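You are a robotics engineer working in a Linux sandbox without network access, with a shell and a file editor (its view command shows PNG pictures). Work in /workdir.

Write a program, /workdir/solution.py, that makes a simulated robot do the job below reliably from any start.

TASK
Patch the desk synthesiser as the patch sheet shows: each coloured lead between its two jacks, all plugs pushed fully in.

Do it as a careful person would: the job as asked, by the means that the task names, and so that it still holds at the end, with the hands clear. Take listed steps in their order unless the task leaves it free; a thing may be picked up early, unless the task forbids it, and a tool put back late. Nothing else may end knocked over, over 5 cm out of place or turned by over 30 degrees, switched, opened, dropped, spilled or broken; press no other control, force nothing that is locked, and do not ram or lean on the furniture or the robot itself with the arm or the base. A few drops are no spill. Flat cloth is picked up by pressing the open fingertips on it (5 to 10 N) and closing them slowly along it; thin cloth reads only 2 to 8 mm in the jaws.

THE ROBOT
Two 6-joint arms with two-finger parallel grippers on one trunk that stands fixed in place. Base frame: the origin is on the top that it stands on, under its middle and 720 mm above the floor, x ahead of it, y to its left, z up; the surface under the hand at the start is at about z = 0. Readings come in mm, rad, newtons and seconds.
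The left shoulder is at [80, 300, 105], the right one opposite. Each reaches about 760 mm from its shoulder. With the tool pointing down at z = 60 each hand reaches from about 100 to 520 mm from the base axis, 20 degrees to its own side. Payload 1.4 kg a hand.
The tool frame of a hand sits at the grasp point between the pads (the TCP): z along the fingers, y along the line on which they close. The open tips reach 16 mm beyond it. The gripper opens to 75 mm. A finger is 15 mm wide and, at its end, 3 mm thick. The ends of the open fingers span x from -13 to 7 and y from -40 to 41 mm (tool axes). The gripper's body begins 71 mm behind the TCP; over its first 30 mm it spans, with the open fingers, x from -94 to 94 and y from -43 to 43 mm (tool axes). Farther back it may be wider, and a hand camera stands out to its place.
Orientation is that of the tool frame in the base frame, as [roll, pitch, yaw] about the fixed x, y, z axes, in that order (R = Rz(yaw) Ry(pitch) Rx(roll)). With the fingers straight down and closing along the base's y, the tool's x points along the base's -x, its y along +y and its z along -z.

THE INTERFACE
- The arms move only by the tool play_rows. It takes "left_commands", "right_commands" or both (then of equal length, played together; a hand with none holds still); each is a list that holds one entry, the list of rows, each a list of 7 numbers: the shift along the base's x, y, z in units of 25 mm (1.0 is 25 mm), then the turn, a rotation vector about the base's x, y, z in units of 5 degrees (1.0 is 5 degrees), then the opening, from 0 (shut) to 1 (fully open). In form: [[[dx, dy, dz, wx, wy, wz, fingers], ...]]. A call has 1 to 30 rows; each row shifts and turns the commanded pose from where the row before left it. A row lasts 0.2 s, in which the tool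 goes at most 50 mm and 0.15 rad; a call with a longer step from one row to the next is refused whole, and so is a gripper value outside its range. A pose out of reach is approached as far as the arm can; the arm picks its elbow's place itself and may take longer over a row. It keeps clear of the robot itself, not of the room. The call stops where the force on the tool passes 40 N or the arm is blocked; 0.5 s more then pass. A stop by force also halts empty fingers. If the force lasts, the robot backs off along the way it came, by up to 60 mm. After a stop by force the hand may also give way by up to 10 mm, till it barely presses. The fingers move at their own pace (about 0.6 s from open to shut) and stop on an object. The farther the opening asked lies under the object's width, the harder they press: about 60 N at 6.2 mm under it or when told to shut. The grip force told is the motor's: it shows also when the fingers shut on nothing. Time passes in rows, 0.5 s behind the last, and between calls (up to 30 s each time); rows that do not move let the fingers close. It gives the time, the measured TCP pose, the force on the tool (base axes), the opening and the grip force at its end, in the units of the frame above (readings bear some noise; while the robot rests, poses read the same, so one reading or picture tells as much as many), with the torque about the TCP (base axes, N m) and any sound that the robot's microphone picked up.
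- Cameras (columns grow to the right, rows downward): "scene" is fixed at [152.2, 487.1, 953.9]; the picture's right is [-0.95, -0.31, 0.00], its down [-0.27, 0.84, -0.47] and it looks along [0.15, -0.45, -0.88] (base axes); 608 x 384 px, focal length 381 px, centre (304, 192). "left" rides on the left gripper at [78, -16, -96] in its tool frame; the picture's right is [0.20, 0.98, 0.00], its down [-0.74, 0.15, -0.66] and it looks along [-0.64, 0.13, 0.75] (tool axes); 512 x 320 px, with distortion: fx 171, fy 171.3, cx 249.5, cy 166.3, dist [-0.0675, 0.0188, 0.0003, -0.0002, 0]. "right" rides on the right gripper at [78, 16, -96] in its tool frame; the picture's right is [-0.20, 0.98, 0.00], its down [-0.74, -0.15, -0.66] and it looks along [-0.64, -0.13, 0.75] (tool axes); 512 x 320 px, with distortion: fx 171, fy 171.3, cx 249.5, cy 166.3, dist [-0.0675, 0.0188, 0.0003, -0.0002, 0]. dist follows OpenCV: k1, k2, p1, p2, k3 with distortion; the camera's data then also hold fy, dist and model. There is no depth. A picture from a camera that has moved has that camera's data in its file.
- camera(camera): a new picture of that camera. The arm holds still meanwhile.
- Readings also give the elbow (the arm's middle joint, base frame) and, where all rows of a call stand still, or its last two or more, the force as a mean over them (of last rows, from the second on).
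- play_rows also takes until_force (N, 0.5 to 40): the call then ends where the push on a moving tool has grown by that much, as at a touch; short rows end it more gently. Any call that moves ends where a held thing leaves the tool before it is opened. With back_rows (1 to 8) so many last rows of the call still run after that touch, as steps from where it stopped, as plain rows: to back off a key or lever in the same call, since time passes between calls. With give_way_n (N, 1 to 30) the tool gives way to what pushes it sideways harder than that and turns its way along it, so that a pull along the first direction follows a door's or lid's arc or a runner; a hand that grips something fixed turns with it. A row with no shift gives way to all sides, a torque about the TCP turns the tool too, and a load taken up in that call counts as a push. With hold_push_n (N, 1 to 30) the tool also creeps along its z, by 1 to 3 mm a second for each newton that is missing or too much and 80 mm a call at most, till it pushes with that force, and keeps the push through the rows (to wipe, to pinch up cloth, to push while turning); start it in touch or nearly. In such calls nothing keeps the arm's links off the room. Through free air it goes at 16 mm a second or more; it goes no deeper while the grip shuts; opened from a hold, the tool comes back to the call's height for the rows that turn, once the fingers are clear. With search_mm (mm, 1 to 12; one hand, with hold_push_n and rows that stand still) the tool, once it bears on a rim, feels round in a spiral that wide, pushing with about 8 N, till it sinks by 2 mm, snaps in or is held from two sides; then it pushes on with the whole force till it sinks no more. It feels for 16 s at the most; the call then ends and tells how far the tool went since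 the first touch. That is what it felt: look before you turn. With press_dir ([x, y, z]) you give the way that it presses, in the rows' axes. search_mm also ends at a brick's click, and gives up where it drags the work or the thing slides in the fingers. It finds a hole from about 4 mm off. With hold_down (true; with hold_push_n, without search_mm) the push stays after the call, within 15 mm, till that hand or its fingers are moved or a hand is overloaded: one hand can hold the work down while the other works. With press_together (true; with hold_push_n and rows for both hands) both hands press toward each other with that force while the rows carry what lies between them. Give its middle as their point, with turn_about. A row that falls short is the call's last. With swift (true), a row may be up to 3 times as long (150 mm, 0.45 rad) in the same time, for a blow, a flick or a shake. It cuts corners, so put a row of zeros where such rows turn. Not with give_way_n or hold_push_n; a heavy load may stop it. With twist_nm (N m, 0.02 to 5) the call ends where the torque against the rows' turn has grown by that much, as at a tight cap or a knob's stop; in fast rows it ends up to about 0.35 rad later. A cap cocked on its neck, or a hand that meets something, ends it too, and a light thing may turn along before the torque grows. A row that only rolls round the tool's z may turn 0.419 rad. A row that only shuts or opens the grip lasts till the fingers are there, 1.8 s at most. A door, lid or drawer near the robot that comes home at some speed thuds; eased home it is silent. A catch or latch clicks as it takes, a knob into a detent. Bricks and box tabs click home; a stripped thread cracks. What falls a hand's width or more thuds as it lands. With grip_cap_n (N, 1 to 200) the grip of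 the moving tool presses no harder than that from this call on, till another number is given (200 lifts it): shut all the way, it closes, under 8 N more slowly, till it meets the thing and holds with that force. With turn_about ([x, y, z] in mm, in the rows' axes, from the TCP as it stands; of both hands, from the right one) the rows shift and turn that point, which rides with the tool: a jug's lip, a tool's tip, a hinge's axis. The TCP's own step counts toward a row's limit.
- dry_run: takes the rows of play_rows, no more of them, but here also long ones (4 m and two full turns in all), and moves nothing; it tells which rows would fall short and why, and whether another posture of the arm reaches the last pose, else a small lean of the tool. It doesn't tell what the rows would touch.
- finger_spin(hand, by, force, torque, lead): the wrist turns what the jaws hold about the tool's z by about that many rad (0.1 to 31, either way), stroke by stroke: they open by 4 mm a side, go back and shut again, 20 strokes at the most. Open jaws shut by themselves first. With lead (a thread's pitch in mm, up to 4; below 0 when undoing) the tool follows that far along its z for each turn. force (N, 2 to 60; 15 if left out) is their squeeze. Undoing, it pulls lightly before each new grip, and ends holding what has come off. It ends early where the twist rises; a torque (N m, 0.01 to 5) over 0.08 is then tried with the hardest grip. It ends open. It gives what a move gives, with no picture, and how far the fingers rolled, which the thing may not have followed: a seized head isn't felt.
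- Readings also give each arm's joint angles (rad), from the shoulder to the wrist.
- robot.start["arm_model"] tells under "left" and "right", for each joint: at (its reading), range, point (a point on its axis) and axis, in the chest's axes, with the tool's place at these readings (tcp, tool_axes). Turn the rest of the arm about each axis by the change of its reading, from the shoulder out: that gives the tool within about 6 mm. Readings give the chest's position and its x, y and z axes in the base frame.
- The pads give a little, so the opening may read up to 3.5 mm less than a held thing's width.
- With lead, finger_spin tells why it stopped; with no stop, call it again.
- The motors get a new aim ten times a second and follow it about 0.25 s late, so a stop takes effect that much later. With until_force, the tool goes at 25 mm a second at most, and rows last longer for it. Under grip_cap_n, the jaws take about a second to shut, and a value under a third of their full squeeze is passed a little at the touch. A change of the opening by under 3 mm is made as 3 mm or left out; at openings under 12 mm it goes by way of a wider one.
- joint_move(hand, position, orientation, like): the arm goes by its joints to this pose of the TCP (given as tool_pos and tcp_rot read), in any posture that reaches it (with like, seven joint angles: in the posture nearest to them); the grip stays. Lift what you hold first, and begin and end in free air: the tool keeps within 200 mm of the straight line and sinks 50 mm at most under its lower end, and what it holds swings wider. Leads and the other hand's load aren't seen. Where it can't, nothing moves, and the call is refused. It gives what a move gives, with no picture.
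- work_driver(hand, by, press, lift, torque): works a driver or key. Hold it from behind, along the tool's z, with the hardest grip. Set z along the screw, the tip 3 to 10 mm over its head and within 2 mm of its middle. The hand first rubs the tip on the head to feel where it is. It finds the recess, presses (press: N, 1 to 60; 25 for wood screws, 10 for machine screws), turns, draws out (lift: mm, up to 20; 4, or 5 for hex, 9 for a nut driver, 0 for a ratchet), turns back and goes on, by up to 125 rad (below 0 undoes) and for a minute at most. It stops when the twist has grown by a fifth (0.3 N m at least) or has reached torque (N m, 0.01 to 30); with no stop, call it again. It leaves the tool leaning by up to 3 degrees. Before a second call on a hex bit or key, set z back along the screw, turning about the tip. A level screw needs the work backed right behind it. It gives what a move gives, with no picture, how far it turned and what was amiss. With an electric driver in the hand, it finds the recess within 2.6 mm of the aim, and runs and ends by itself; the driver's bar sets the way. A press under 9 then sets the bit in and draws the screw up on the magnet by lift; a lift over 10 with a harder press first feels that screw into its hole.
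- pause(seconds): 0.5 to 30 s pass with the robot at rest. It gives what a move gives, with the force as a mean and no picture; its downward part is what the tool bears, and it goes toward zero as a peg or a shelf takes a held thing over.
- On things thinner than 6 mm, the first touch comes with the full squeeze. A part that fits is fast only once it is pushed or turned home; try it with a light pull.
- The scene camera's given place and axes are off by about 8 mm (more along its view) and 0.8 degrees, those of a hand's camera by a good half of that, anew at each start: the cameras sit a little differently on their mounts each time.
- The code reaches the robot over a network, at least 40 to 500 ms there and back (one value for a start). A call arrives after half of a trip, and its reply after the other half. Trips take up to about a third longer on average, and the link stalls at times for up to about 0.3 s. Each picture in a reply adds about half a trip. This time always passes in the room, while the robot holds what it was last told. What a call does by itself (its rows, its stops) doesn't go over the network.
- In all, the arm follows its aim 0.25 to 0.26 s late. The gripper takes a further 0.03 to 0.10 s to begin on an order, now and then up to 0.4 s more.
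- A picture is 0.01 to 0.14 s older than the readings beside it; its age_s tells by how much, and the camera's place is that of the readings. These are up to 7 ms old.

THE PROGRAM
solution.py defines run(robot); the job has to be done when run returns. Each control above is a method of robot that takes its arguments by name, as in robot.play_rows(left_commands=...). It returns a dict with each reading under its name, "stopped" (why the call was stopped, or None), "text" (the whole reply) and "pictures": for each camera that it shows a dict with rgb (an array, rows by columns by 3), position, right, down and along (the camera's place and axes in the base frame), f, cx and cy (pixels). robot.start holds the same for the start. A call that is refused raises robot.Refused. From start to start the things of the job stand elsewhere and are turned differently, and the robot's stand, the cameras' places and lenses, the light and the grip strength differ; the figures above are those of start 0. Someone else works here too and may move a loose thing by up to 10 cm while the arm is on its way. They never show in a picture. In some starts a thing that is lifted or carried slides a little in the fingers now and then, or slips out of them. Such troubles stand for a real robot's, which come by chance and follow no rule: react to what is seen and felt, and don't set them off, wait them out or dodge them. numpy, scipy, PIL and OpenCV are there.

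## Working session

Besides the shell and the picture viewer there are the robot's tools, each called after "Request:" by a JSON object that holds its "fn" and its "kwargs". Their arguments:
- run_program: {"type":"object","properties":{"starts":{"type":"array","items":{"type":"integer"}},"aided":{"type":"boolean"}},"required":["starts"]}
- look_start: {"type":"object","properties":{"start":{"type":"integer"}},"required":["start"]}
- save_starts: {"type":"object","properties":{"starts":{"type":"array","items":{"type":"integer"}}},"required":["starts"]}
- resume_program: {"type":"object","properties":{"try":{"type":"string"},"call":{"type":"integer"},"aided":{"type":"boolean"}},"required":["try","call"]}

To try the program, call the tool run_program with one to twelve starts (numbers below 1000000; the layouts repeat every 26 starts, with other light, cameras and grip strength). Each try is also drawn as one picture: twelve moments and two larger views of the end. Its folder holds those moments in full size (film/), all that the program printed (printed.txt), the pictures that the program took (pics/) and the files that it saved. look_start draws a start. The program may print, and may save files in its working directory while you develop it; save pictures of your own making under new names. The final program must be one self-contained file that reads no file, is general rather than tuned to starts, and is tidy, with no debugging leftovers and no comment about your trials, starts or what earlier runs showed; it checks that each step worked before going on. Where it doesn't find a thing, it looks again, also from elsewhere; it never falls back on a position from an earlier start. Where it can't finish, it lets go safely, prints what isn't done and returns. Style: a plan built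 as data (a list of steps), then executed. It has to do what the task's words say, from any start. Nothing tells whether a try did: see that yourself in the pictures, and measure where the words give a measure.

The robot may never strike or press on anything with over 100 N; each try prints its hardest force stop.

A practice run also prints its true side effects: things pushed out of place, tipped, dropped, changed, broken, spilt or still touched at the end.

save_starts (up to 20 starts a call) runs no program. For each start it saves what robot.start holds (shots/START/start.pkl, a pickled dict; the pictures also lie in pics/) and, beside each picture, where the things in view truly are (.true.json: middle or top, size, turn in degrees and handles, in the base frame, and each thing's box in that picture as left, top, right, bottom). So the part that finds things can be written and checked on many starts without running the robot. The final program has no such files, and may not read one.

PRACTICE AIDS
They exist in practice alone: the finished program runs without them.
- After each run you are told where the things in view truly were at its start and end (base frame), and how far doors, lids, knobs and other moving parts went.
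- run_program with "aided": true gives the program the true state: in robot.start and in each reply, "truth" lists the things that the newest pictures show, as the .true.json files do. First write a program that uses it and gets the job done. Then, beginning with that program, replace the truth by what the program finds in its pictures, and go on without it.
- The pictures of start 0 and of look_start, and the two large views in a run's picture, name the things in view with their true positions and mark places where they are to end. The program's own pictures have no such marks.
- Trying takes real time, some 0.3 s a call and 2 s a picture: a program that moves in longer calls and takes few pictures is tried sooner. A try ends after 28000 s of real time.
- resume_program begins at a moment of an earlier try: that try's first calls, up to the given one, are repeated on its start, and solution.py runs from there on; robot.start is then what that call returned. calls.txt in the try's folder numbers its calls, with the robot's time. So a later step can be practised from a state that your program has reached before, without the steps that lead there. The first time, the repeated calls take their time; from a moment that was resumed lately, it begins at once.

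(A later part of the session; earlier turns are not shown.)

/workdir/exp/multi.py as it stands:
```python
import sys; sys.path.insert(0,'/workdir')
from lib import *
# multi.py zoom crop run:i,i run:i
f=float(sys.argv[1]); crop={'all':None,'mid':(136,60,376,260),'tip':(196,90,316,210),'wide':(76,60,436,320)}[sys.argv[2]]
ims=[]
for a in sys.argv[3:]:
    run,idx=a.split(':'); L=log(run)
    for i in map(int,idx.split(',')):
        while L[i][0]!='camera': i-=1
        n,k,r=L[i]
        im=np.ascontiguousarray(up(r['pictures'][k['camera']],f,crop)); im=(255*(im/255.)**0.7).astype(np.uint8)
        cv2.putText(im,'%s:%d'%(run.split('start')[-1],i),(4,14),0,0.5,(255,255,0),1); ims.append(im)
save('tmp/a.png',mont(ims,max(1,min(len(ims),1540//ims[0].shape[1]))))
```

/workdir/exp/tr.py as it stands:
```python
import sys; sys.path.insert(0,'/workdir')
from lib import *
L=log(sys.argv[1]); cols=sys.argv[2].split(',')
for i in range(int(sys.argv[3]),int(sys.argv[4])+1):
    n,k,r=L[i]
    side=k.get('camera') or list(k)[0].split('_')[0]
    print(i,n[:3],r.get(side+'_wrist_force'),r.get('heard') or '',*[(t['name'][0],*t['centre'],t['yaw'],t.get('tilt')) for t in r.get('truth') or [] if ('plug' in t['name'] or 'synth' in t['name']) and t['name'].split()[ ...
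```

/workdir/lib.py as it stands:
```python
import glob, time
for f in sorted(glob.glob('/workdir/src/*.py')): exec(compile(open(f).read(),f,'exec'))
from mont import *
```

Request:
{"fn": "run_program", "kwargs": {"starts": [111,97,99,88,102,83,101,80,90,92,103,98], "aided": true}}

```text
start 111: the program ran to its end; ended at 766 s after 400 calls; force stops 0; side effects: none; picture: runs/024_start111/film.png
truly, at the start (base frame, mm): red patch lead middle [206.0, 460.0, 3.0]; red plug middle [329.0, 475.0, 6.0], turned -92.0 degrees; red plug middle [328.0, 435.0, 6.0], turned -92.0 degrees; yellow patch lead middle [322.0, -218.0, 3.0]; yellow plug middle [428.0, -154.0, 6.0], turned -68.0 degrees; yellow plug middle [443.0, -191.0, 6.0], turned -68.0 degrees; blue patch lead middle [319.0, 357.0, 3.0]; blue plug middle [429.0, 416.0, 6.0], turned -71.0 degrees; blue plug middle [442.0, 378.0, 6.0], turned -71.0 degrees; green patch lead middle [345.0, -326.0, 3.0]; green plug middle [448.0, -257.0, 6.0], turned -65.0 degrees; green plug middle [464.0, -293.0, 6.0], turned -65.0 degrees; orange patch lead middle [376.0, -403.0, 3.0]; orange plug middle [488.0, -348.0, 6.0], turned -73.0 degrees; orange plug middle [499.0, -386.0, 6.0], turned -73.0 degrees; desk synthesiser middle [351.0, 106.0, 36.0], turned -87.0 degrees
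truly, at the end (base frame, mm): red patch lead middle [149.0, 244.0, 15.0]; red plug middle [268.0, 213.0, 30.0], turned -86.0 degrees; red plug middle [263.0, 276.0, 30.0], turned -86.0 degrees; yellow patch lead middle [184.0, 127.0, 14.0]; yellow plug middle [280.0, 21.0, 30.0], turned -87.0 degrees; yellow plug middle [266.0, 244.0, 30.0], turned -86.0 degrees; blue patch lead middle [159.0, 167.0, 21.0]; blue plug middle [270.0, 181.0, 30.0], turned -86.0 degrees; blue plug middle [274.0, 117.0, 30.0], turned 93.0 degrees; green patch lead middle [169.0, -5.0, 14.0]; green plug middle [285.0, -43.0, 30.0], turned -86.0 degrees; green plug middle [278.0, 53.0, 30.0], turned -86.0 degrees; orange patch lead middle [169.0, -57.0, 15.0]; orange plug middle [286.0, -75.0, 30.0], turned -86.0 degrees; orange plug middle [283.0, -11.0, 30.0], turned -86.0 degrees; ball grille middle [263.0, -760.0, 143.0], turned -90.0 degrees
The synthesiser is patched.
calls 401 real 1426 s cpu 82

start 97: the program ran to its end; ended at 730 s after 346 calls; force stops 0; side effects: none; picture: runs/024_start97/film.png
truly, at the start (base frame, mm): red patch lead middle [207.0, 344.0, 3.0]; red plug middle [323.0, 389.0, 6.0], turned -78.0 degrees; red plug middle [331.0, 349.0, 6.0], turned -78.0 degrees; yellow patch lead middle [353.0, -310.0, 3.0]; yellow plug middle [455.0, -240.0, 6.0], turned -65.0 degrees; yellow plug middle [472.0, -276.0, 6.0], turned -65.0 degrees; blue patch lead middle [285.0, 302.0, 3.0]; blue plug middle [411.0, 312.0, 6.0], turned -109.0 degrees; blue plug middle [398.0, 274.0, 6.0], turned -109.0 degrees; green patch lead middle [392.0, -408.0, 3.0]; green plug middle [504.0, -354.0, 6.0], turned -73.0 degrees; green plug middle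 [515.0, -392.0, 6.0], turned -73.0 degrees; orange patch lead middle [318.0, -446.0, 4.0]; orange plug middle [433.0, -402.0, 6.0], turned -79.0 degrees; orange plug middle [442.0, -441.0, 6.0], turned -78.0 degrees; diffuser block middle [400.0, 523.0, 53.0], turned -90.0 degrees
truly, at the end (base frame, mm): red patch lead middle [247.0, 168.0, 15.0]; red plug middle [362.0, 127.0, 30.0], turned -93.0 degrees; red plug middle [365.0, 190.0, 30.0], turned -92.0 degrees; yellow patch lead middle [270.0, 52.0, 13.0]; yellow plug middle [354.0, -65.0, 30.0], turned -93.0 degrees; yellow plug middle [363.0, 158.0, 30.0], turned -92.0 degrees; blue patch lead middle [244.0, 72.0, 12.0]; blue plug middle [358.0, 31.0, 30.0], turned -92.0 degrees; blue plug middle [361.0, 95.0, 30.0], turned -92.0 degrees; green patch lead middle [243.0, -90.0, 15.0]; green plug middle [352.0, -129.0, 30.0], turned -93.0 degrees; green plug middle [356.0, -33.0, 30.0], turned -92.0 degrees; orange patch lead middle [232.0, -126.0, 13.0]; orange plug middle [353.0, -97.0, 30.0], turned -92.0 degrees; orange plug middle [351.0, -161.0, 30.0], turned -92.0 degrees; diffuser block middle [248.0, 523.0, 15.0], turned -89.0 degrees
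The synthesiser is patched.
calls 347 real 1190 s cpu 75

start 99: the program ran to its end; ended at 1120 s after 523 calls; force stops 0; side effects: none; picture: runs/024_start99/film.png
truly, at the start (base frame, mm): red patch lead middle [327.0, 270.0, 3.0]; red plug middle [416.0, 356.0, 6.0], turned -56.0 degrees; red plug middle [440.0, 323.0, 6.0], turned -56.0 degrees; yellow patch lead middle [256.0, -312.0, 3.0]; yellow plug middle [379.0, -306.0, 6.0], turned -97.0 degrees; yellow plug middle [375.0, -346.0, 6.0], turned -97.0 degrees; blue patch lead middle [291.0, 228.0, 3.0]; blue plug middle [409.0, 265.0, 6.0], turned -77.0 degrees; blue plug middle [416.0, 224.0, 6.0], turned -83.0 degrees; green patch lead middle [266.0, -411.0, 3.0]; green plug middle [388.0, -386.0, 6.0], turned -88.0 degrees; green plug middle [390.0, -426.0, 6.0], turned -88.0 degrees; orange patch lead middle [174.0, -528.0, 3.0]; orange plug middle [287.0, -476.0, 6.0], turned -74.0 degrees; orange plug middle [297.0, -514.0, 6.0], turned -74.0 degrees; diffuser block middle [350.0, 473.0, 53.0], turned -90.0 degrees
truly, at the end (base frame, mm): red patch lead middle [195.0, 72.0, 14.0]; red plug middle [313.0, 117.0, 30.0], turned -89.0 degrees; red plug middle [314.0, 53.0, 30.0], turned -89.0 degrees; yellow patch lead middle [224.0, -24.0, 16.0]; yellow plug middle [313.0, 85.0, 30.0], turned 92.0 degrees; yellow plug middle [318.0, -139.0, 30.0], turned -89.0 degrees; blue patch lead middle [203.0, 1.0, 18.0]; blue plug middle [316.0, -43.0, 30.0], turned -89.0 degrees; blue plug middle [315.0, 21.0, 30.0], turned -89.0 degrees; green patch lead middle [204.0, -160.0, 15.0]; green plug middle [319.0, -203.0, 30.0], turned -89.0 degrees; green plug middle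 [316.0, -107.0, 30.0], turned -89.0 degrees; orange patch lead middle [203.0, -211.0, 15.0]; orange plug middle [320.0, -235.0, 30.0], turned -89.0 degrees; orange plug middle [318.0, -171.0, 30.0], turned -89.0 degrees; diffuser block middle [198.0, 473.0, 15.0], turned -89.0 degrees
red lead into OSCILLATOR PITCH: the red cord doesn't lie as thought
red lead into OSCILLATOR PITCH: the red cord doesn't lie as thought
red lead into OSCILLATOR PITCH: the red cord doesn't lie as thought
red lead into OSCILLATOR PITCH: the red cord doesn't lie as thought
red lead into OSCILLATOR PITCH: the red cord doesn't lie as thought
red lead into OSCILLATOR PITCH: the red cord doesn't lie as thought
red lead into OSCILLATOR PITCH: the red cord doesn't lie as thought
red lead into OSCILLATOR PITCH: the red cord doesn't lie as thought
The synthesiser is patched.
calls 524 real 1680 s cpu 132

start 88: the program ran to its end; ended at 641 s after 338 calls; force stops 0; side effects: none; picture: runs/024_start88/film.png
truly, at the start (base frame, mm): red patch lead middle [426.0, 441.0, 3.0]; red plug middle [530.0, 503.0, 6.0], turned -69.0 degrees; red plug middle [544.0, 466.0, 6.0], turned -69.0 degrees; yellow patch lead middle [400.0, -270.0, 6.0]; yellow plug middle [494.0, -190.0, 6.0], turned -60.0 degrees; yellow plug middle [514.0, -224.0, 6.0], turned -60.0 degrees; blue patch lead middle [219.0, 427.0, 3.0]; blue plug middle [341.0, 407.0, 6.0], turned -109.0 degrees; blue plug middle [328.0, 369.0, 6.0], turned -109.0 degrees; green patch lead middle [260.0, -184.0, 3.0]; green plug middle [377.0, -227.0, 6.0], turned -120.0 degrees; green plug middle [357.0, -262.0, 6.0], turned -120.0 degrees; orange patch lead middle [344.0, -395.0, 3.0]; orange plug middle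 [465.0, -368.0, 6.0], turned -87.0 degrees; orange plug middle [467.0, -408.0, 6.0], turned -87.0 degrees; desk synthesiser middle [409.0, 102.0, 36.0], turned -100.0 degrees
truly, at the end (base frame, mm): red patch lead middle [252.0, 279.0, 15.0]; red plug middle [354.0, 225.0, 30.0], turned -100.0 degrees; red plug middle [366.0, 288.0, 30.0], turned -100.0 degrees; yellow patch lead middle [250.0, 161.0, 24.0]; yellow plug middle [320.0, 37.0, 30.0], turned -101.0 degrees; yellow plug middle [360.0, 257.0, 30.0], turned -100.0 degrees; blue patch lead middle [229.0, 187.0, 14.0]; blue plug middle [337.0, 131.0, 30.0], turned -100.0 degrees; blue plug middle [349.0, 194.0, 30.0], turned -100.0 degrees; green patch lead middle [205.0, 39.0, 13.0]; green plug middle [308.0, -26.0, 30.0], turned -101.0 degrees; green plug middle [326.0, 68.0, 30.0], turned -100.0 degrees; orange patch lead middle [193.0, -7.0, 22.0]; orange plug middle [314.0, 5.0, 30.0], turned 80.0 degrees; orange plug middle [303.0, -58.0, 30.0], turned -101.0 degrees; ball grille middle [313.0, -760.0, 143.0], turned -90.0 degrees
yellow lead into SEQUENCER GATE: something is in the left fingers' way
The synthesiser is patched.
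calls 339 real 1138 s cpu 71

start 102: the program ran to its end; ended at 906 s after 473 calls; force stops 0; side effects: none; picture: runs/024_start102/film.png
truly, at the start (base frame, mm): red patch lead middle [457.0, 283.0, 38.0]; red plug middle [539.0, 359.0, 6.0], turned -59.0 degrees; red plug middle [561.0, 324.0, 6.0], turned -59.0 degrees; yellow patch lead middle [216.0, -291.0, 3.0]; yellow plug middle [315.0, -217.0, 6.0], turned -62.0 degrees; yellow plug middle [334.0, -252.0, 6.0], turned -62.0 degrees; blue patch lead middle [337.0, 367.0, 3.0]; blue plug middle [460.0, 380.0, 6.0], turned -93.0 degrees; blue plug middle [458.0, 340.0, 6.0], turned -93.0 degrees; green patch lead middle [328.0, -284.0, 6.0]; green plug middle [451.0, -285.0, 6.0], turned -101.0 degrees; green plug middle [443.0, -324.0, 6.0], turned -101.0 degrees; orange patch lead middle [380.0, -447.0, 3.0]; orange plug middle [484.0, -379.0, 6.0], turned -66.0 degrees; orange plug middle [500.0, -416.0, 6.0], turned -66.0 degrees; desk synthesiser middle [419.0, 57.0, 36.0], turned -87.0 degrees
truly, at the end (base frame, mm): red patch lead middle [260.0, 129.0, 21.0]; red plug middle [337.0, 229.0, 30.0], turned -86.0 degrees; red plug middle [341.0, 165.0, 30.0], turned -86.0 degrees; yellow patch lead middle [257.0, 80.0, 13.0]; yellow plug middle [353.0, -27.0, 30.0], turned -87.0 degrees; yellow plug middle [339.0, 197.0, 30.0], turned -86.0 degrees; blue patch lead middle [229.0, 95.0, 13.0]; blue plug middle [347.0, 69.0, 30.0], turned -87.0 degrees; blue plug middle [343.0, 133.0, 30.0], turned -86.0 degrees; green patch lead middle [237.0, -46.0, 14.0]; green plug middle [351.0, 5.0, 30.0], turned -86.0 degrees; green plug middle [357.0, -91.0, 30.0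], turned -86.0 degrees; orange patch lead middle [242.0, -104.0, 15.0]; orange plug middle [359.0, -123.0, 30.0], turned -87.0 degrees; orange plug middle [355.0, -59.0, 30.0], turned -86.0 degrees; diffuser block middle [248.0, 573.0, 15.0], turned -89.0 degrees
The synthesiser is patched.
calls 474 real 1518 s cpu 94

start 83: the program ran to its end; ended at 675 s after 324 calls; force stops 0; side effects: none; picture: runs/024_start83/film.png
truly, at the start (base frame, mm): red patch lead middle [327.0, 302.0, 3.0]; red plug middle [417.0, 384.0, 6.0], turned -62.0 degrees; red plug middle [442.0, 352.0, 6.0], turned -56.0 degrees; yellow patch lead middle [244.0, -253.0, 3.0]; yellow plug middle [367.0, -263.0, 6.0], turned -104.0 degrees; yellow plug middle [358.0, -302.0, 6.0], turned -104.0 degrees; blue patch lead middle [293.0, 305.0, 5.0]; blue plug middle [418.0, 298.0, 6.0], turned -99.0 degrees; blue plug middle [407.0, 262.0, 6.0], turned -104.0 degrees; green patch lead middle [335.0, -373.0, 3.0]; green plug middle [450.0, -328.0, 6.0], turned -78.0 degrees; green plug middle [458.0, -367.0, 6.0], turned -77.0 degrees; orange patch lead middle [441.0, -383.0, 4.0]; orange plug middle [562.0, -355.0, 6.0], turned -88.0 degrees; diffuser block middle [400.0, 523.0, 53.0], turned -90.0 degrees; diffuser block middle [324.0, 523.0, 28.0], turned -94.0 degrees
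truly, at the end (base frame, mm): red patch lead middle [235.0, 133.0, 16.0]; red plug middle [347.0, 110.0, 30.0], turned -95.0 degrees; red plug middle [353.0, 173.0, 30.0], turned -95.0 degrees; yellow patch lead middle [251.0, 38.0, 14.0]; yellow plug middle [330.0, -82.0, 30.0], turned -95.0 degrees; yellow plug middle [350.0, 141.0, 30.0], turned -94.0 degrees; blue patch lead middle [228.0, 69.0, 14.0]; blue plug middle [339.0, 14.0, 30.0], turned -95.0 degrees; blue plug middle [344.0, 78.0, 30.0], turned -95.0 degrees; green patch lead middle [217.0, -96.0, 14.0]; green plug middle [325.0, -145.0, 30.0], turned -95.0 degrees; green plug middle [333.0, -50.0, 30.0], turned -95.0 degrees; orange patch lead middle [210.0, -129.0, 16.0]; orange plug middle [322.0, -177.0, 30.0], turned -95.0 degrees; orange plug middle [328.0, -113.0, 30.0], turned -95.0 degrees; diffuser block middle [324.0, 599.0, 40.0], turned -87.0 degrees
The synthesiser is patched.
calls 325 real 1155 s cpu 71

start 101: the program ran to its end; ended at 759 s after 378 calls; force stops 0; side effects: none; picture: runs/024_start101/film.png
truly, at the start (base frame, mm): red patch lead middle [423.0, 227.0, 3.0]; red plug middle [545.0, 234.0, 6.0], turned -94.0 degrees; red plug middle [542.0, 194.0, 6.0], turned -94.0 degrees; yellow patch lead middle [216.0, -351.0, 3.0]; yellow plug middle [340.0, -357.0, 6.0], turned -102.0 degrees; yellow plug middle [331.0, -396.0, 6.0], turned -102.0 degrees; blue patch lead middle [309.0, 252.0, 3.0]; blue plug middle [425.0, 208.0, 6.0], turned -120.0 degrees; blue plug middle [405.0, 174.0, 6.0], turned -120.0 degrees; green patch lead middle [364.0, -394.0, 3.0]; green plug middle [487.0, -377.0, 6.0], turned -91.0 degrees; green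 plug middle [486.0, -417.0, 6.0], turned -91.0 degrees; orange patch lead middle [387.0, -537.0, 3.0]; orange plug middle [509.0, -511.0, 6.0], turned -88.0 degrees; orange plug middle [510.0, -551.0, 6.0], turned -88.0 degrees; diffuser block middle [400.0, 423.0, 53.0], turned -90.0 degrees
truly, at the end (base frame, mm): red patch lead middle [240.0, 31.0, 16.0]; red plug middle [354.0, 80.0, 30.0], turned -97.0 degrees; red plug middle [346.0, 17.0, 30.0], turned -98.0 degrees; yellow patch lead middle [254.0, -51.0, 18.0]; yellow plug middle [350.0, 49.0, 30.0], turned -97.0 degrees; yellow plug middle [321.0, -173.0, 30.0], turned -98.0 degrees; blue patch lead middle [226.0, -18.0, 12.0]; blue plug middle [333.0, -78.0, 30.0], turned -98.0 degrees; blue plug middle [342.0, -15.0, 30.0], turned -97.0 degrees; green patch lead middle [206.0, -177.0, 15.0]; green plug middle [312.0, -236.0, 30.0], turned -98.0 degrees; green plug middle [325.0, -142.0, 30.0], turned -97.0 degrees; orange patch lead middle [196.0, -227.0, 14.0]; orange plug middle [308.0, -268.0, 30.0], turned -98.0 degrees; orange plug middle [316.0, -205.0, 30.0], turned -98.0 degrees; diffuser block middle [248.0, 575.0, 28.0], turned -85.0 degrees
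The synthesiser is patched.
calls 379 real 1257 s cpu 99

start 80: the program ran to its end; ended at 908 s after 386 calls; force stops 0; side effects: none; picture: runs/024_start80/film.png
truly, at the start (base frame, mm): red patch lead middle [403.0, 439.0, 3.0]; red plug middle [526.0, 451.0, 6.0], turned -94.0 degrees; red plug middle [523.0, 411.0, 6.0], turned -94.0 degrees; yellow patch lead middle [379.0, -274.0, 3.0]; yellow plug middle [499.0, -249.0, 6.0], turned -85.0 degrees; yellow plug middle [503.0, -289.0, 6.0], turned -85.0 degrees; blue patch lead middle [202.0, 351.0, 3.0]; blue plug middle [326.0, 354.0, 6.0], turned -98.0 degrees; blue plug middle [321.0, 314.0, 6.0], turned -98.0 degrees; green patch lead middle [215.0, -324.0, 3.0]; green plug middle [338.0, -306.0, 6.0], turned -91.0 degrees; green plug middle [337.0, -347.0, 6.0], turned -91.0 degrees; orange patch lead middle [357.0, -356.0, 3.0]; orange plug middle [477.0, -389.0, 6.0], turned -114.0 degrees; orange plug middle [460.0, -425.0, 6.0], turned -114.0 degrees; desk synthesiser middle [452.0, 38.0, 36.0], turned -91.0 degrees
truly, at the end (base frame, mm): red patch lead middle [264.0, 193.0, 15.0]; red plug middle [380.0, 152.0, 30.0], turned -92.0 degrees; red plug middle [381.0, 216.0, 30.0], turned -91.0 degrees; yellow patch lead middle [288.0, 74.0, 16.0]; yellow plug middle [375.0, -39.0, 30.0], turned -92.0 degrees; yellow plug middle [381.0, 184.0, 30.0], turned -91.0 degrees; blue patch lead middle [262.0, 94.0, 13.0]; blue plug middle [378.0, 56.0, 30.0], turned -92.0 degrees; blue plug middle [379.0, 120.0, 30.0], turned -91.0 degrees; green patch lead middle [258.0, -73.0, 17.0]; green plug middle [373.0, -104.0, 30.0], turned 89.0 degrees; green plug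 middle [376.0, -8.0, 30.0], turned 89.0 degrees; orange patch lead middle [262.0, -76.0, 16.0]; orange plug middle [373.0, -136.0, 30.0], turned -92.0 degrees; orange plug middle [374.0, -72.0, 30.0], turned -92.0 degrees; diffuser block middle [248.0, 573.0, 15.0], turned -89.0 degrees
The synthesiser is patched.
calls 387 real 1367 s cpu 88

start 90: the program ran to its end; ended at 640 s after 333 calls; force stops 0; side effects: none; picture: runs/024_start90/film.png
truly, at the start (base frame, mm): red patch lead middle [433.0, 398.0, 3.0]; yellow patch lead middle [383.0, -314.0, 3.0]; yellow plug middle [489.0, -250.0, 6.0], turned -68.0 degrees; yellow plug middle [504.0, -287.0, 6.0], turned -68.0 degrees; blue patch lead middle [185.0, 195.0, 3.0]; blue plug middle [289.0, 262.0, 6.0], turned -66.0 degrees; blue plug middle [305.0, 225.0, 6.0], turned -66.0 degrees; green patch lead middle [394.0, -386.0, 3.0]; green plug middle [506.0, -333.0, 6.0], turned -74.0 degrees; green plug middle [517.0, -371.0, 6.0], turned -74.0 degrees; orange patch lead middle [262.0, -388.0, 3.0]; orange plug middle [385.0, -397.0, 6.0], turned -105.0 degrees; orange plug middle [375.0, -437.0, 6.0], turned -103.0 degrees; desk synthesiser middle [422.0, 48.0, 36.0], turned -89.0 degrees; diffuser block middle [400.0, 573.0, 53.0], turned -90.0 degrees; diffuser block middle [324.0, 573.0, 28.0], turned -94.0 degrees
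truly, at the end (base frame, mm): red patch lead middle [225.0, 192.0, 15.0]; red plug middle [342.0, 157.0, 30.0], turned -89.0 degrees; red plug middle [340.0, 221.0, 30.0], turned -88.0 degrees; yellow patch lead middle [254.0, 76.0, 15.0]; yellow plug middle [347.0, -34.0, 30.0], turned -89.0 degrees; yellow plug middle [341.0, 189.0, 30.0], turned -88.0 degrees; blue patch lead middle [227.0, 96.0, 12.0]; blue plug middle [344.0, 62.0, 30.0], turned -89.0 degrees; blue plug middle [343.0, 125.0, 30.0], turned -88.0 degrees; green patch lead middle [284.0, -101.0, 27.0]; green plug middle [348.0, -98.0, 30.0], turned -89.0 degrees; green plug middle [346.0, -3.0, 30.0], turned -88.0 degrees; orange patch lead middle [236.0, -124.0, 17.0]; orange plug middle [349.0, -130.0, 30.0], turned -89.0 degrees; orange plug middle [347.0, -67.0, 30.0], turned -88.0 degrees; diffuser block middle [248.0, 573.0, 15.0], turned -89.0 degrees
The synthesiser is patched.
calls 334 real 1140 s cpu 77

start 92: the program ran to its end; ended at 732 s after 367 calls; force stops 0; side effects: none; picture: runs/024_start92/film.png
truly, at the start (base frame, mm): red patch lead middle [226.0, 364.0, 3.0]; red plug middle [337.0, 420.0, 6.0], turned -73.0 degrees; red plug middle [349.0, 382.0, 6.0], turned -73.0 degrees; yellow patch lead middle [324.0, -273.0, 3.0]; yellow plug middle [445.0, -247.0, 6.0], turned -87.0 degrees; yellow plug middle [447.0, -287.0, 6.0], turned -90.0 degrees; blue patch lead middle [239.0, 228.0, 3.0]; blue plug middle [340.0, 300.0, 6.0], turned -64.0 degrees; blue plug middle [358.0, 264.0, 6.0], turned -64.0 degrees; green patch lead middle [360.0, -309.0, 4.0]; green plug middle [476.0, -355.0, 6.0], turned -118.0 degrees; green plug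 middle [455.0, -389.0, 6.0], turned -124.0 degrees; orange patch lead middle [287.0, -514.0, 3.0]; orange plug middle [400.0, -464.0, 6.0], turned -75.0 degrees; orange plug middle [410.0, -503.0, 6.0], turned -75.0 degrees; diffuser block middle [350.0, 523.0, 53.0], turned -90.0 degrees
truly, at the end (base frame, mm): red patch lead middle [197.0, 163.0, 15.0]; red plug middle [312.0, 120.0, 30.0], turned -92.0 degrees; red plug middle [314.0, 184.0, 30.0], turned -92.0 degrees; yellow patch lead middle [242.0, 33.0, 22.0]; yellow plug middle [313.0, 152.0, 30.0], turned -92.0 degrees; yellow plug middle [305.0, -72.0, 30.0], turned -93.0 degrees; blue patch lead middle [194.0, 62.0, 13.0]; blue plug middle [311.0, 88.0, 30.0], turned -92.0 degrees; blue plug middle [309.0, 24.0, 30.0], turned -92.0 degrees; green patch lead middle [228.0, -36.0, 22.0]; green plug middle [306.0, -40.0, 30.0], turned 89.0 degrees; green plug middle [303.0, -136.0, 30.0], turned -92.0 degrees; orange patch lead middle [187.0, -138.0, 14.0]; orange plug middle [302.0, -168.0, 30.0], turned -92.0 degrees; orange plug middle [304.0, -104.0, 30.0], turned -92.0 degrees; diffuser block middle [274.0, 523.0, 28.0], turned -94.0 degrees
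The synthesiser is patched.
calls 368 real 1197 s cpu 79

start 103: the program ran to its end; ended at 585 s after 308 calls; force stops 0; side effects: none; picture: runs/024_start103/film.png
truly, at the start (base frame, mm): red patch lead middle [413.0, 368.0, 3.0]; red plug middle [535.0, 350.0, 6.0], turned -108.0 degrees; red plug middle [523.0, 311.0, 6.0], turned -108.0 degrees; yellow patch lead middle [274.0, -323.0, 3.0]; yellow plug middle [396.0, -301.0, 6.0], turned -89.0 degrees; yellow plug middle [397.0, -341.0, 6.0], turned -89.0 degrees; blue patch lead middle [333.0, 225.0, 3.0]; blue plug middle [443.0, 281.0, 6.0], turned -72.0 degrees; blue plug middle [455.0, 243.0, 6.0], turned -72.0 degrees; green patch lead middle [401.0, -479.0, 3.0]; green plug middle [507.0, -414.0, 6.0], turned -68.0 degrees; green plug middle [522.0, -452.0, 6.0], turned -68.0 degrees; orange patch lead middle [242.0, -538.0, 3.0]; orange plug middle [345.0, -469.0, 6.0], turned -65.0 degrees; orange plug middle [362.0, -505.0, 6.0], turned -65.0 degrees; diffuser block middle [400.0, 473.0, 53.0], turned -90.0 degrees
truly, at the end (base frame, mm): red patch lead middle [243.0, 131.0, 14.0]; red plug middle [351.0, 72.0, 30.0], turned -100.0 degrees; red plug middle [363.0, 135.0, 30.0], turned -100.0 degrees; yellow patch lead middle [249.0, 9.0, 15.0]; yellow plug middle [317.0, -117.0, 30.0], turned -101.0 degrees; yellow plug middle [357.0, 103.0, 30.0], turned -100.0 degrees; blue patch lead middle [226.0, 34.0, 15.0]; blue plug middle [334.0, -22.0, 30.0], turned -100.0 degrees; blue plug middle [346.0, 41.0, 30.0], turned -100.0 degrees; green patch lead middle [209.0, -101.0, 19.0]; green plug middle [323.0, -85.0, 30.0], turned -100.0 degrees; green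 plug middle [305.0, -179.0, 30.0], turned 79.0 degrees; orange patch lead middle [191.0, -164.0, 14.0]; orange plug middle [300.0, -211.0, 30.0], turned -100.0 degrees; orange plug middle [312.0, -148.0, 30.0], turned -100.0 degrees; diffuser block middle [324.0, 473.0, 28.0], turned -94.0 degrees
The synthesiser is patched.
calls 309 real 1031 s cpu 65

start 98: the program ran to its end; ended at 665 s after 342 calls; force stops 0; side effects: none; picture: runs/024_start98/film.png
truly, at the start (base frame, mm): red patch lead middle [364.0, 282.0, 3.0]; red plug middle [486.0, 301.0, 6.0], turned -90.0 degrees; red plug middle [486.0, 261.0, 6.0], turned -90.0 degrees; yellow patch lead middle [391.0, -285.0, 3.0]; yellow plug middle [510.0, -265.0, 6.0], turned -84.0 degrees; yellow plug middle [515.0, -304.0, 6.0], turned -84.0 degrees; blue patch lead middle [159.0, 196.0, 3.0]; blue plug middle [244.0, 287.0, 6.0], turned -52.0 degrees; blue plug middle [268.0, 255.0, 6.0], turned -52.0 degrees; green patch lead middle [276.0, -324.0, 3.0]; green plug middle [389.0, -274.0, 6.0], turned -75.0 degrees; green plug middle [399.0, -312.0, 6.0], turned -75.0 degrees; orange patch lead middle [188.0, -464.0, 3.0]; orange plug middle [302.0, -417.0, 6.0], turned -77.0 degrees; orange plug middle [311.0, -456.0, 6.0], turned -77.0 degrees; new capsule middle [283.0, -715.0, 27.0], turned -90.0 degrees
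truly, at the end (base frame, mm): red patch lead middle [183.0, 137.0, 13.0]; red plug middle [298.0, 97.0, 30.0], turned -92.0 degrees; red plug middle [300.0, 161.0, 30.0], turned -92.0 degrees; yellow patch lead middle [204.0, 20.0, 17.0]; yellow plug middle [291.0, -95.0, 30.0], turned -93.0 degrees; yellow plug middle [299.0, 129.0, 30.0], turned -92.0 degrees; blue patch lead middle [179.0, 41.0, 14.0]; blue plug middle [294.0, 1.0, 30.0], turned -92.0 degrees; blue plug middle [297.0, 65.0, 30.0], turned -92.0 degrees; green patch lead middle [176.0, -110.0, 16.0]; green plug middle [288.0, -159.0, 30.0], turned -92.0 degrees; green plug middle [292.0, -63.0, 30.0], turned -92.0 degrees; orange patch lead middle [173.0, -160.0, 13.0]; orange plug middle [288.0, -191.0, 30.0], turned -92.0 degrees; orange plug middle [290.0, -127.0, 30.0], turned -92.0 degrees; diffuser block middle [274.0, 599.0, 40.0], turned -87.0 degrees
The synthesiser is patched.
calls 343 real 1079 s cpu 77
```

```bash
cd /workdir; cp -r src src_024; python3 exp/brief.py 024; grep -v "aimed\|press\|seating\|hold\|touch\|down" runs/024_start99/dbg.txt | awk -F'[][]' '$2>255' | cut -c1-240 | head -120
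```

```text
== 024_start101
   252 r OSCILLATOR PITCH 256:DRAGR(369,127,31)>(300,131,18) 272:takeL(312,139,39)c-0.1>2
   294 o AMPLIFIER LEVEL 307:takeR(511,-515,0)c-0.5>11 miss
   order bbyyggrroo
== 024_start102
   144 g AMPLIFIER IN 155:takeL(282,-45,-85)c0.7>10 miss miss miss miss miss miss LAY 233:takeR(299,-156,-62)c0.4>10
   254 g FILTER OUT 258:DRAGR(328,46,-3)>(273,50,-5) 271:takeL(277,57,13)c1.9>7
   294 r SEQUENCER PITCH 296:takeL(548,355,30)c1.6>0 HOIST
   320 r OSCILLATOR PITCH 324:DRAGL(568,313,38)>(509,400,23) 338:takeL(507,402,56)c0.4>2
   order yybbggrroor
== 024_start103
   order yybbrroogg
== 024_start111
   94 r SEQUENCER PITCH 99:takeL(321,442,-1)c2.6>4 GRIP
   150 r OSCILLATOR PITCH 158:takeL(246,381,18)c5.9>None LAY 174:takeL(312,411,14)c-0.4>2
   219 b FILTER IN 223:DRAGL(374,347,13)>(325,377,-11) 237:takeL(321,366,19)c1.4>5 miss half GRIP
   order yyrrbbggoo
== 024_start80
   265 g AMPLIFIER IN 273:DRAGR(291,-243,-29)>(207,-234,-22) 290:DRAGR(187,-259,-81)>(275,-293,-105) 305:takeR(301,-305,-67)c6.2>10 half GRIP
   order bbyyrroogg
== 024_start83
   order yybbggrroo
== 024_start88
   123 g FILTER OUT 127:DRAGR(338,-253,-22)>(288,-229,-23) 139:takeR(296,-234,-33)c6.0>7
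   186 y SEQUENCER GATE 188:takeL(334,-187,-48)c0.4>1 194!something is in the left fingers' way!
   order bbggyyyrroo
== 024_start90
   order bbyyggoorr
== 024_start92
   225 g FILTER OUT 232:DRAGL(284,-192,-63)>(227,-157,-51) 253:takeR(241,-143,-36)c1.4>7 miss
   286 o AMPLIFIER LEVEL 290:takeR(396,-462,12)c0.2>11 half GRIP
   order bbyyrrggoo
== 024_start97
   219 g FILTER OUT 221:takeR(483,-392,-29)c-0.4>7 GRIP
   254 o AMPLIFIER LEVEL 264:takeR(432,-427,-36)c0.2>11 GRIP
   order bbyyrrggoo
== 024_start98
   175 y SEQUENCER GATE 177:takeR(419,-295,-5)c-0.3>1 half GRIP
   244 o ENVELOPE OUT 246:takeR(296,-448,-47)c-0.4>9 GRIP
   order bbrryyoogg
== 024_start99
   217 o ENVELOPE OUT 219:takeR(292,-505,-54)c-0.5>9 half GRIP
   292 r OSCILLATOR PITCH 305:DRAGL(313,69,96)>(260,11,56) 307!the red cord doesn't lie as thought!
   307 r OSCILLATOR PITCH 311:DRAGL(313,69,96)>(259,11,55) 313!the red cord doesn't lie as thought!
   313 r OSCILLATOR PITCH 317:DRAGR(313,69,96)>(276,57,32) 336:DRAGL(307,61,75)>(244,7,47) 338!the red cord doesn't lie as thought!
   351 r OSCILLATOR PITCH 358:DRAGR(307,62,75)>(258,-5,59) 362!the red cord doesn't lie as thought!
   362 r OSCILLATOR PITCH 371:DRAGL(307,61,75)>(244,6,47) 373!the red cord doesn't lie as thought!
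   373 r OSCILLATOR PITCH 379:DRAGL(308,62,74)>(255,-1,56) 381!the red cord doesn't lie as thought!
   394 r OSCILLATOR PITCH 401:DRAGR(307,61,75)>(244,15,58) 405!the red cord doesn't lie as thought!
   405 r OSCILLATOR PITCH 414:DRAGR(306,61,75)>(243,16,57) 418!the red cord doesn't lie as thought!
   418 r OSCILLATOR PITCH 427:DRAGL(307,62,75)>(257,-5,50) 441:DRAGL(272,15,58)>(224,-54,56) 453:takeR(249,-34,15)c4.2>2 half GRIP GRIP
   order yybbggoorrrrrrrrrr
[256] STEP red lead into SEQUENCER PITCH
[261] left sees
[263] left sees r0.97/0.01+0(283,164,68)
[265] left sees r0.96/0.02+0(283,162,69)
[269] right sees r0.96/0.01+0(281,163,70) r0.93/0.04+0(312,63,111) r0.71/0.98+0(224,33,48)
[269] take red [281.51 163.78] 70.29 right (False, 28, 0, 0, 28.0) 0.96 0
[271] right sees r0.96/0.00+0(284,162,68)
[292] STEP red lead into OSCILLATOR PITCH
[297] left sees
[301] right sees r0.93/0.27+0(313,69,96)
[305] left sees
[305] drag red [313.64  69.58] 96.3 at [265.36 -40.14] 4.3 left (False, 21, 0, 0, 15.0) [-70.22 -47.9    0.  ] to [260.61  11.15] 56.57 10.18
[307] stretch [265.39 -29.04] -19.7 0.18 0.58 2
[307] PRINT red lead into OSCILLATOR PITCH: the red cord doesn't lie as thought
[307] STEP red lead into OSCILLATOR PITCH
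[311] left sees
[311] drag red [313.64  69.58] 96.3 at [264.32 -38.27] 4.3 left (False, 21, 0, 0, 15.0) [-70.22 -47.9    0.  ] to [259.9   11.31] 55.98 11.46
[313] stretch [263.98 -28.51] -11.7 0.28 0.65 2
[313] PRINT red lead into OSCILLATOR PITCH: the red cord doesn't lie as thought
[313] STEP red lead into OSCILLATOR PITCH
[317] left sees
[317] drag red [313.64  69.58] 96.3 at [186.4  -44.05] -11.7 right (True, 2, 0, 0, 15.0) [-53.86  11.15   0.  ] to [276.43  57.1 ] 32.03 11.21
[321] stretch [187.3  -39.84] -7.7 0.97 0.9 -2
[325] cord held 2.4
[334] left sees r0.95/0.43+0(307,62,75)
[336] left sees r0.94/0.45+0(307,61,75)
[336] drag red [307.13  61.94] 75.61 at [243.73 -24.19] 3.61 left (False, 2, 0, 0, 15.0) [-70.79 -47.05   0.  ] to [244.87   7.3 ] 47.51 8.03
[338] stretch [243.5  -14.43] -12.39 0.32 0.04 0
[338] PRINT red lead into OSCILLATOR PITCH: the red cord doesn't lie as thought
[338] STEP check all plugs
[351] STEP red lead into OSCILLATOR PITCH
[356] left sees r0.94/0.46+0(307,61,75)
[358] left sees r0.94/0.48+0(307,62,75)
[358] drag red [307.51  62.65] 75.57 at [264.61 -22.62] 19.57 right (False, 12, 0, 0, 15.0) [-55.13 -64.7    0.  ] to [258.29  -5.55] 59.16 9.16
[362] stretch [261.71 -11.9 ] -4.43 0.24 0.03 0
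[362] PRINT red lead into OSCILLATOR PITCH: the red cord doesn't lie as thought
[362] STEP red lead into OSCILLATOR PITCH
[369] left sees r0.95/0.44+0(307,61,75)
[371] left sees r0.95/0.42+0(307,61,75)
[371] drag red [307.28  61.34] 75.44 at [243.5  -24.64] 3.44 left (False, 2, 0, 0, 15.0) [-70.93 -46.84   0.  ] to [244.85   6.88] 47.31 9.1
[373] stretch [243.48 -14.2 ] -16.56 0.31 0.05 0
[373] PRINT red lead into OSCILLATOR PITCH: the red cord doesn't lie as thought
[373] STEP red lead into OSCILLATOR PITCH
[377] left sees r0.95/0.43+0(308,62,74)
[379] left sees r0.95/0.41+0(308,62,74)
[379] drag red [308.74  62.59] 74.4 at [264.59 -21.26] 14.4 left (False, 12, 0, 0, 15.0) [-60.73 -59.47   0.  ] to [255.41  -1.67] 56.89 9.48
[381] stretch [264.59 -21.26] 14.4 0.0 0.08 2
[381] PRINT red lead into OSCILLATOR PITCH: the red cord doesn't lie as thought
[381] STEP check all plugs
[394] STEP red lead into OSCILLATOR PITCH
[399] left sees r0.95/0.45+0(307,61,75)
[401] left sees r0.95/0.46+0(307,61,75)
[401] drag red [307.12  61.59] 75.69 at [280.54 -13.12] 55.69 right (False, 21, 0, 0, 15.0) [-76.6  -36.84   0.  ] to [244.24  15.68] 58.45 9.3
[405] stretch [280.54 -13.12] 55.69 0.0 0.03 0
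[405] PRINT red lead into OSCILLATOR PITCH: the red cord doesn't lie as thought
[405] STEP red lead into OSCILLATOR PITCH
[412] left sees r0.95/0.42+0(306,61,75)
[414] left sees r0.95/0.40+0(306,61,75)
[414] drag red [306.84  61.55] 75.17 at [279.59 -12.92] 55.17 right (False, 21, 0, 0, 15.0) [-76.93 -36.16   0.  ] to [243.56  16.2 ] 57.93 9.93
[418] stretch [279.59 -12.92] 55.17 0.0 0.04 0
[418] PRINT red lead into OSCILLATOR PITCH: the red cord doesn't lie as thought
[418] STEP red lead into OSCILLATOR PITCH
[425] left sees r0.94/0.45+0(307,61,75)
[427] left sees r0.94/0.44+0(307,62,75)
[427] drag red [307.64  62.12] 75.33 at [224.47 -24.23] -0.67 left (False, 2, 0, 0, 15.0) [-43.35 -73.11   0.  ] to [257.83  -5.44] 50.15 10.74
[429] stretch [224.66 -15.84] -8.67 0.82 0.27 2
[433] cord held 1.8
[439] left sees r0.91/0.22+0(284,22,62)
[441] left sees r0.91/0.18+0(272,15,58)
[441] drag red [272.41  15.78] 58.81 at [234.72 -43.2 ] 54.81 left (True, 2, 0, 0, 15.0) [-48.99 -69.46   0.  ] to [224.07 -54.1 ] 56.79 5.08
[443] stretch [229.   -39.16] 54.81 1.0 0.0 0
[447] cord held 1.6
[453] left sees r0.95/0.02+0(249,-34,15)
[453] take red [249.63 -34.47] 15.25 right (False, 28, 0, 0, 28.0) 4.16 2
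[457] right sees r0.94/0.00+0(246,-33,12)
[472] stuck [10.8   0.07  2.11] 9.0
[489] gripped 10.6 [-3.12 -0.   10.6 ] [-2.24  0.   12.82]
[500] panel moved [10.28  1.96 -0.07  0.    0.   -0.01] 0.48
[504] gripped 10.6 [-3.64 -0.    9.83] [-2.24  0.   12.82]
[510] STEP check all plugs
[521] STEP clear the left hand
[521] STEP clear the right hand
[523] PRINT The synthesiser is patched.
```

```bash
cd /workdir && python3 exp/multi.py 1 all 024_start99:269,301,305,307,321,336,338,362,405; python3 exp/tr.py 024_start99 red,desk 256 310 | awk 'NF>6' | cut -c1-200 | awk '{k=$0; sub(/^[0-9]+ [a-z]+ (None|\[[^]]*\])/,"",k); if(k!=p) print; p=k}' | head -20;  awk -F'[][]' '$2>150 && $2<232' runs/024_start102/dbg.txt | cut -c1-160
```

```text
256 cam None  ('r', 283.0, 166.0, 6.0, -21.0, 90) ('r', 309.0, 62.0, 15.0, 12.0, 57) ('d', 389.0, -58.0, 36.0, -87.0, 0)
258 pla [-0.4, 0.1, -1.3]  ('r', 283.0, 166.0, 6.0, -21.0, 90) ('r', 309.0, 62.0, 15.0, 12.0, 57)
264 pla [0.6, 1.0, -1.2]  ('r', 283.0, 166.0, 6.0, -21.0, 90) ('r', 309.0, 62.0, 15.0, 12.0, 57) ('d', 389.0, -58.0, 36.0, -87.0, 0)
266 pla [-0.5, -0.5, -1.4]  ('r', 283.0, 166.0, 6.0, -21.0, 90) ('r', 309.0, 62.0, 15.0, 12.0, 57)
268 pla [-0.6, -0.7, -0.5]  ('r', 283.0, 166.0, 6.0, -21.0, 90) ('r', 309.0, 62.0, 15.0, 12.0, 57) ('d', 389.0, -58.0, 36.0, -87.0, 0)
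275 pla [0.0, 0.3, 3.7]  ('r', 284.0, 165.0, 6.0, -21.0, 90) ('r', 309.0, 62.0, 15.0, 12.0, 57) ('d', 389.0, -58.0, 36.0, -87.0, 0)
276 pla [1.6, 3.1, -0.5]  ('r', 281.0, 155.0, 45.0, -21.0, 90) ('r', 310.0, 62.0, 15.0, 10.0, 57) ('d', 389.0, -58.0, 36.0, -87.0, 0)
277 pla [0.1, 0.4, -0.7]  ('r', 282.0, 152.0, 49.0, -22.0, 89) ('r', 310.0, 62.0, 15.0, 10.0, 57) ('d', 389.0, -58.0, 36.0, -87.0, 0)
278 pla [0.3, 1.9, -0.1]  ('r', 273.0, 113.0, 93.0, -88.0, 89) ('r', 310.0, 65.0, 14.0, 5.0, 58) ('d', 389.0, -58.0, 36.0, -87.0, 0)
280 pla [0.0, 0.3, 0.0]  ('r', 277.0, 112.0, 32.0, -87.0, 89) ('r', 309.0, 68.0, 14.0, 0.0, 59) ('d', 389.0, -58.0, 36.0, -87.0, 0)
282 pla [-0.5, 1.6, 0.8]  ('r', 279.0, 113.0, 28.0, -87.0, 90) ('r', 309.0, 68.0, 14.0, 0.0, 59) ('d', 389.0, -58.0, 36.0, -87.0, 0)
283 pla [-0.2, 0.8, -0.9]  ('r', 281.0, 113.0, 28.0, -87.0, 90) ('r', 309.0, 68.0, 14.0, 0.0, 59) ('d', 389.0, -58.0, 36.0, -87.0, 0)
284 pla [-2.5, -5.1, -2.1]  ('r', 285.0, 114.0, 32.0, -87.0, 90) ('r', 308.0, 68.0, 14.0, 0.0, 59) ('d', 389.0, -58.0, 36.0, -87.0, 0)
285 pla [-0.3, -1.0, 0.2]  ('r', 288.0, 114.0, 33.0, -87.0, 90) ('r', 308.0, 68.0, 14.0, 0.0, 59) ('d', 389.0, -58.0, 36.0, -87.0, 0)
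286 pla [0.0, -1.3, -0.6]  ('r', 289.0, 115.0, 31.0, -87.0, 90) ('r', 308.0, 68.0, 14.0, 0.0, 60) ('d', 389.0, -58.0, 36.0, -87.0, 0)
287 pla [-7.7, 0.0, 0.6] snap ('r', 304.0, 115.0, 30.0, -87.0, 91) ('r', 310.0, 69.0, 14.0, 0.0, 60) ('d', 391.0, -57.0, 36.0, -88.0, 0)
288 pla [-11.2, -1.0, 2.3]  ('r', 304.0, 115.0, 30.0, -87.0, 90) ('r', 310.0, 69.0, 14.0, 0.0, 60) ('d', 391.0, -57.0, 36.0, -88.0, 0)
294 pla [0.1, 0.3, -1.3]  ('r', 304.0, 115.0, 30.0, -87.0, 90) ('r', 310.0, 69.0, 14.0, 0.0, 60)
296 pla [-2.8, 2.4, -1.8]  ('r', 304.0, 115.0, 30.0, -87.0, 90) ('r', 310.0, 69.0, 14.0, 0.0, 60) ('d', 391.0, -57.0, 36.0, -88.0, 0)
298 pla [1.2, 2.3, 3.4]  ('r', 304.0, 115.0, 30.0, -87.0, 90) ('r', 310.0, 69.0, 14.0, 0.0, 60)
[151] right sees
[153] right sees g0.69/0.00+0(283,-43,-88)
[155] right sees g0.94/0.00+0(282,-45,-85) g0.81/1.56+0(346,70,-82) g0.66/0.09+0(342,106,-86)
[155] take green [282.93 -45.17] -85.85 left (False, 28, 0, 0, 28.0) 0.65 10
[159] left sees g0.92/0.10-6(282,-46,-79)
[162] touch -1.27 [-0.3  1.   5.1]
[162] down [-1.15 -0.84 -1.22] -1.27
[168] hold [2.83 0.55] 0.93 10.5
[169] aimed -9 [0. 0.] [-9.78  0.24 -2.22]
[170] aimed -6 [0. 0.] [-6.72 -0.37 -1.2 ]
[171] aimed -3 [0. 0.] [-3.02 -1.32  2.63]
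[172] aimed 0.5 [0. 0.] [0.45 0.38 2.48]
[173] aimed 1.5 [0. 0.] [ 1.27  0.32 -0.68]
[174] press [15 16] [10.82 -0.97  1.19] [-9.6 -3.   1.1] 
[175] stuck [ 4.72 -0.87  1.06] 9.0
[176] press [2.9 0. ] [-11.63  -0.53  -1.88] [ 0.4 -2.4 -1.1] 
[178] aimed -9 [ 0.  -0.5] [-11.26   0.16  -1.58]
[179] aimed -6 [ 0.  -0.5] [-5.71 -1.5   3.77]
[180] aimed -3 [ 0.  -0.5] [-2.37  1.01  2.55]
[181] aimed 0.5 [ 0.  -0.5] [ 0.64  0.54 -0.78]
[182] press [15 16] [ 5.86 -1.54 -0.09] [-9.4 -2.3  1.4] 
[183] stuck [-0.17 -0.76 -0.03] 9.0
[184] press [2.83 0.  ] [-8.08  1.93 -3.74] [ 0.3 -1.4 -0.3] 
[186] aimed -9 [ 0.5 -2. ] [-9.29  1.97 -2.1 ]
[187] aimed -6 [ 0.5 -2. ] [-6.28 -1.91  4.55]
[188] aimed -3 [ 0.5 -2. ] [-2.81  0.56 -1.48]
[189] aimed 0.5 [ 0.5 -2. ] [-0.44  2.04 -3.4 ]
[190] aimed 1.5 [ 0.5 -2. ] [ 1.09  0.61 -2.35]
[191] press [15 16] [ 5.56 -1.66 -1.43] [-9.1 -2.7  1.7] 
[192] stuck [-0.42 -0.7  -1.49] 9.0
[193] press [2.78 0.  ] [-9.06  1.33 -7.98] [ 1.1 -2.4 -0.1] 
[195] aimed -9 [1.5 1. ] [-9.24  1.54 -0.9 ]
[196] aimed -6 [1.5 1. ] [-7.57  1.18  2.69]
[197] aimed -3 [1.5 1. ] [-3.91  1.17  2.91]
[198] aimed 0.5 [1.5 1. ] [0.11 0.48 5.92]
[199] aimed 1.5 [1.5 1. ] [0.96 1.06 1.63]
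[200] press [15 16] [ 6.72 -0.14  1.22] [-10.3  -2.2   1.7] 
[201] stuck [-0.39  0.51  1.04] 9.0
[202] press [3.9 0. ] [-9.71  1.94  0.84] [ 1.4 -0.8  0.3] 
[204] aimed -9 [ 0.5 -3.5] [-10.77   1.9    0.41]
[205] aimed -6 [ 0.5 -3.5] [-5.87 -0.71 -1.33]
[206] aimed -3 [ 0.5 -3.5] [-3.59  0.26 -3.43]
[207] aimed 0.5 [ 0.5 -3.5] [ 0.87  0.66 -4.45]
[208] press [15 16] [ 5.98 -1.24 -3.83] [-10.   -2.3   1.5] 
[209] stuck [-0.44 -0.29 -3.65] 9.0
[210] press [3.22 0.  ] [-9.7   0.65 -9.37] [ 1.1 -1.2  0.2] 
[212] aimed -9 [ 2.5 -1. ] [-9.52  2.82  0.01]
[213] aimed -6 [ 2.5 -1. ] [-7.95  3.18  0.36]
[214] aimed -3 [ 2.5 -1. ] [-1.73  0.39  3.23]
[215] aimed 0.5 [ 2.5 -1. ] [ 0.3   2.43 -0.34]
[216] press [15 16] [ 5.55  0.46 -0.1 ] [-12.7  -1.6   0.8] 
[217] stuck [-0.71  1.15 -0.12] 9.0
[218] press [3.07 0.  ] [-8.63  0.97 -1.99] [ 1.6 -0.4 -0.6] 
[222] lay [ 297.36 -159.5 ] -62.86
[231] right sees g0.94/0.00+0(299,-157,-61)
```

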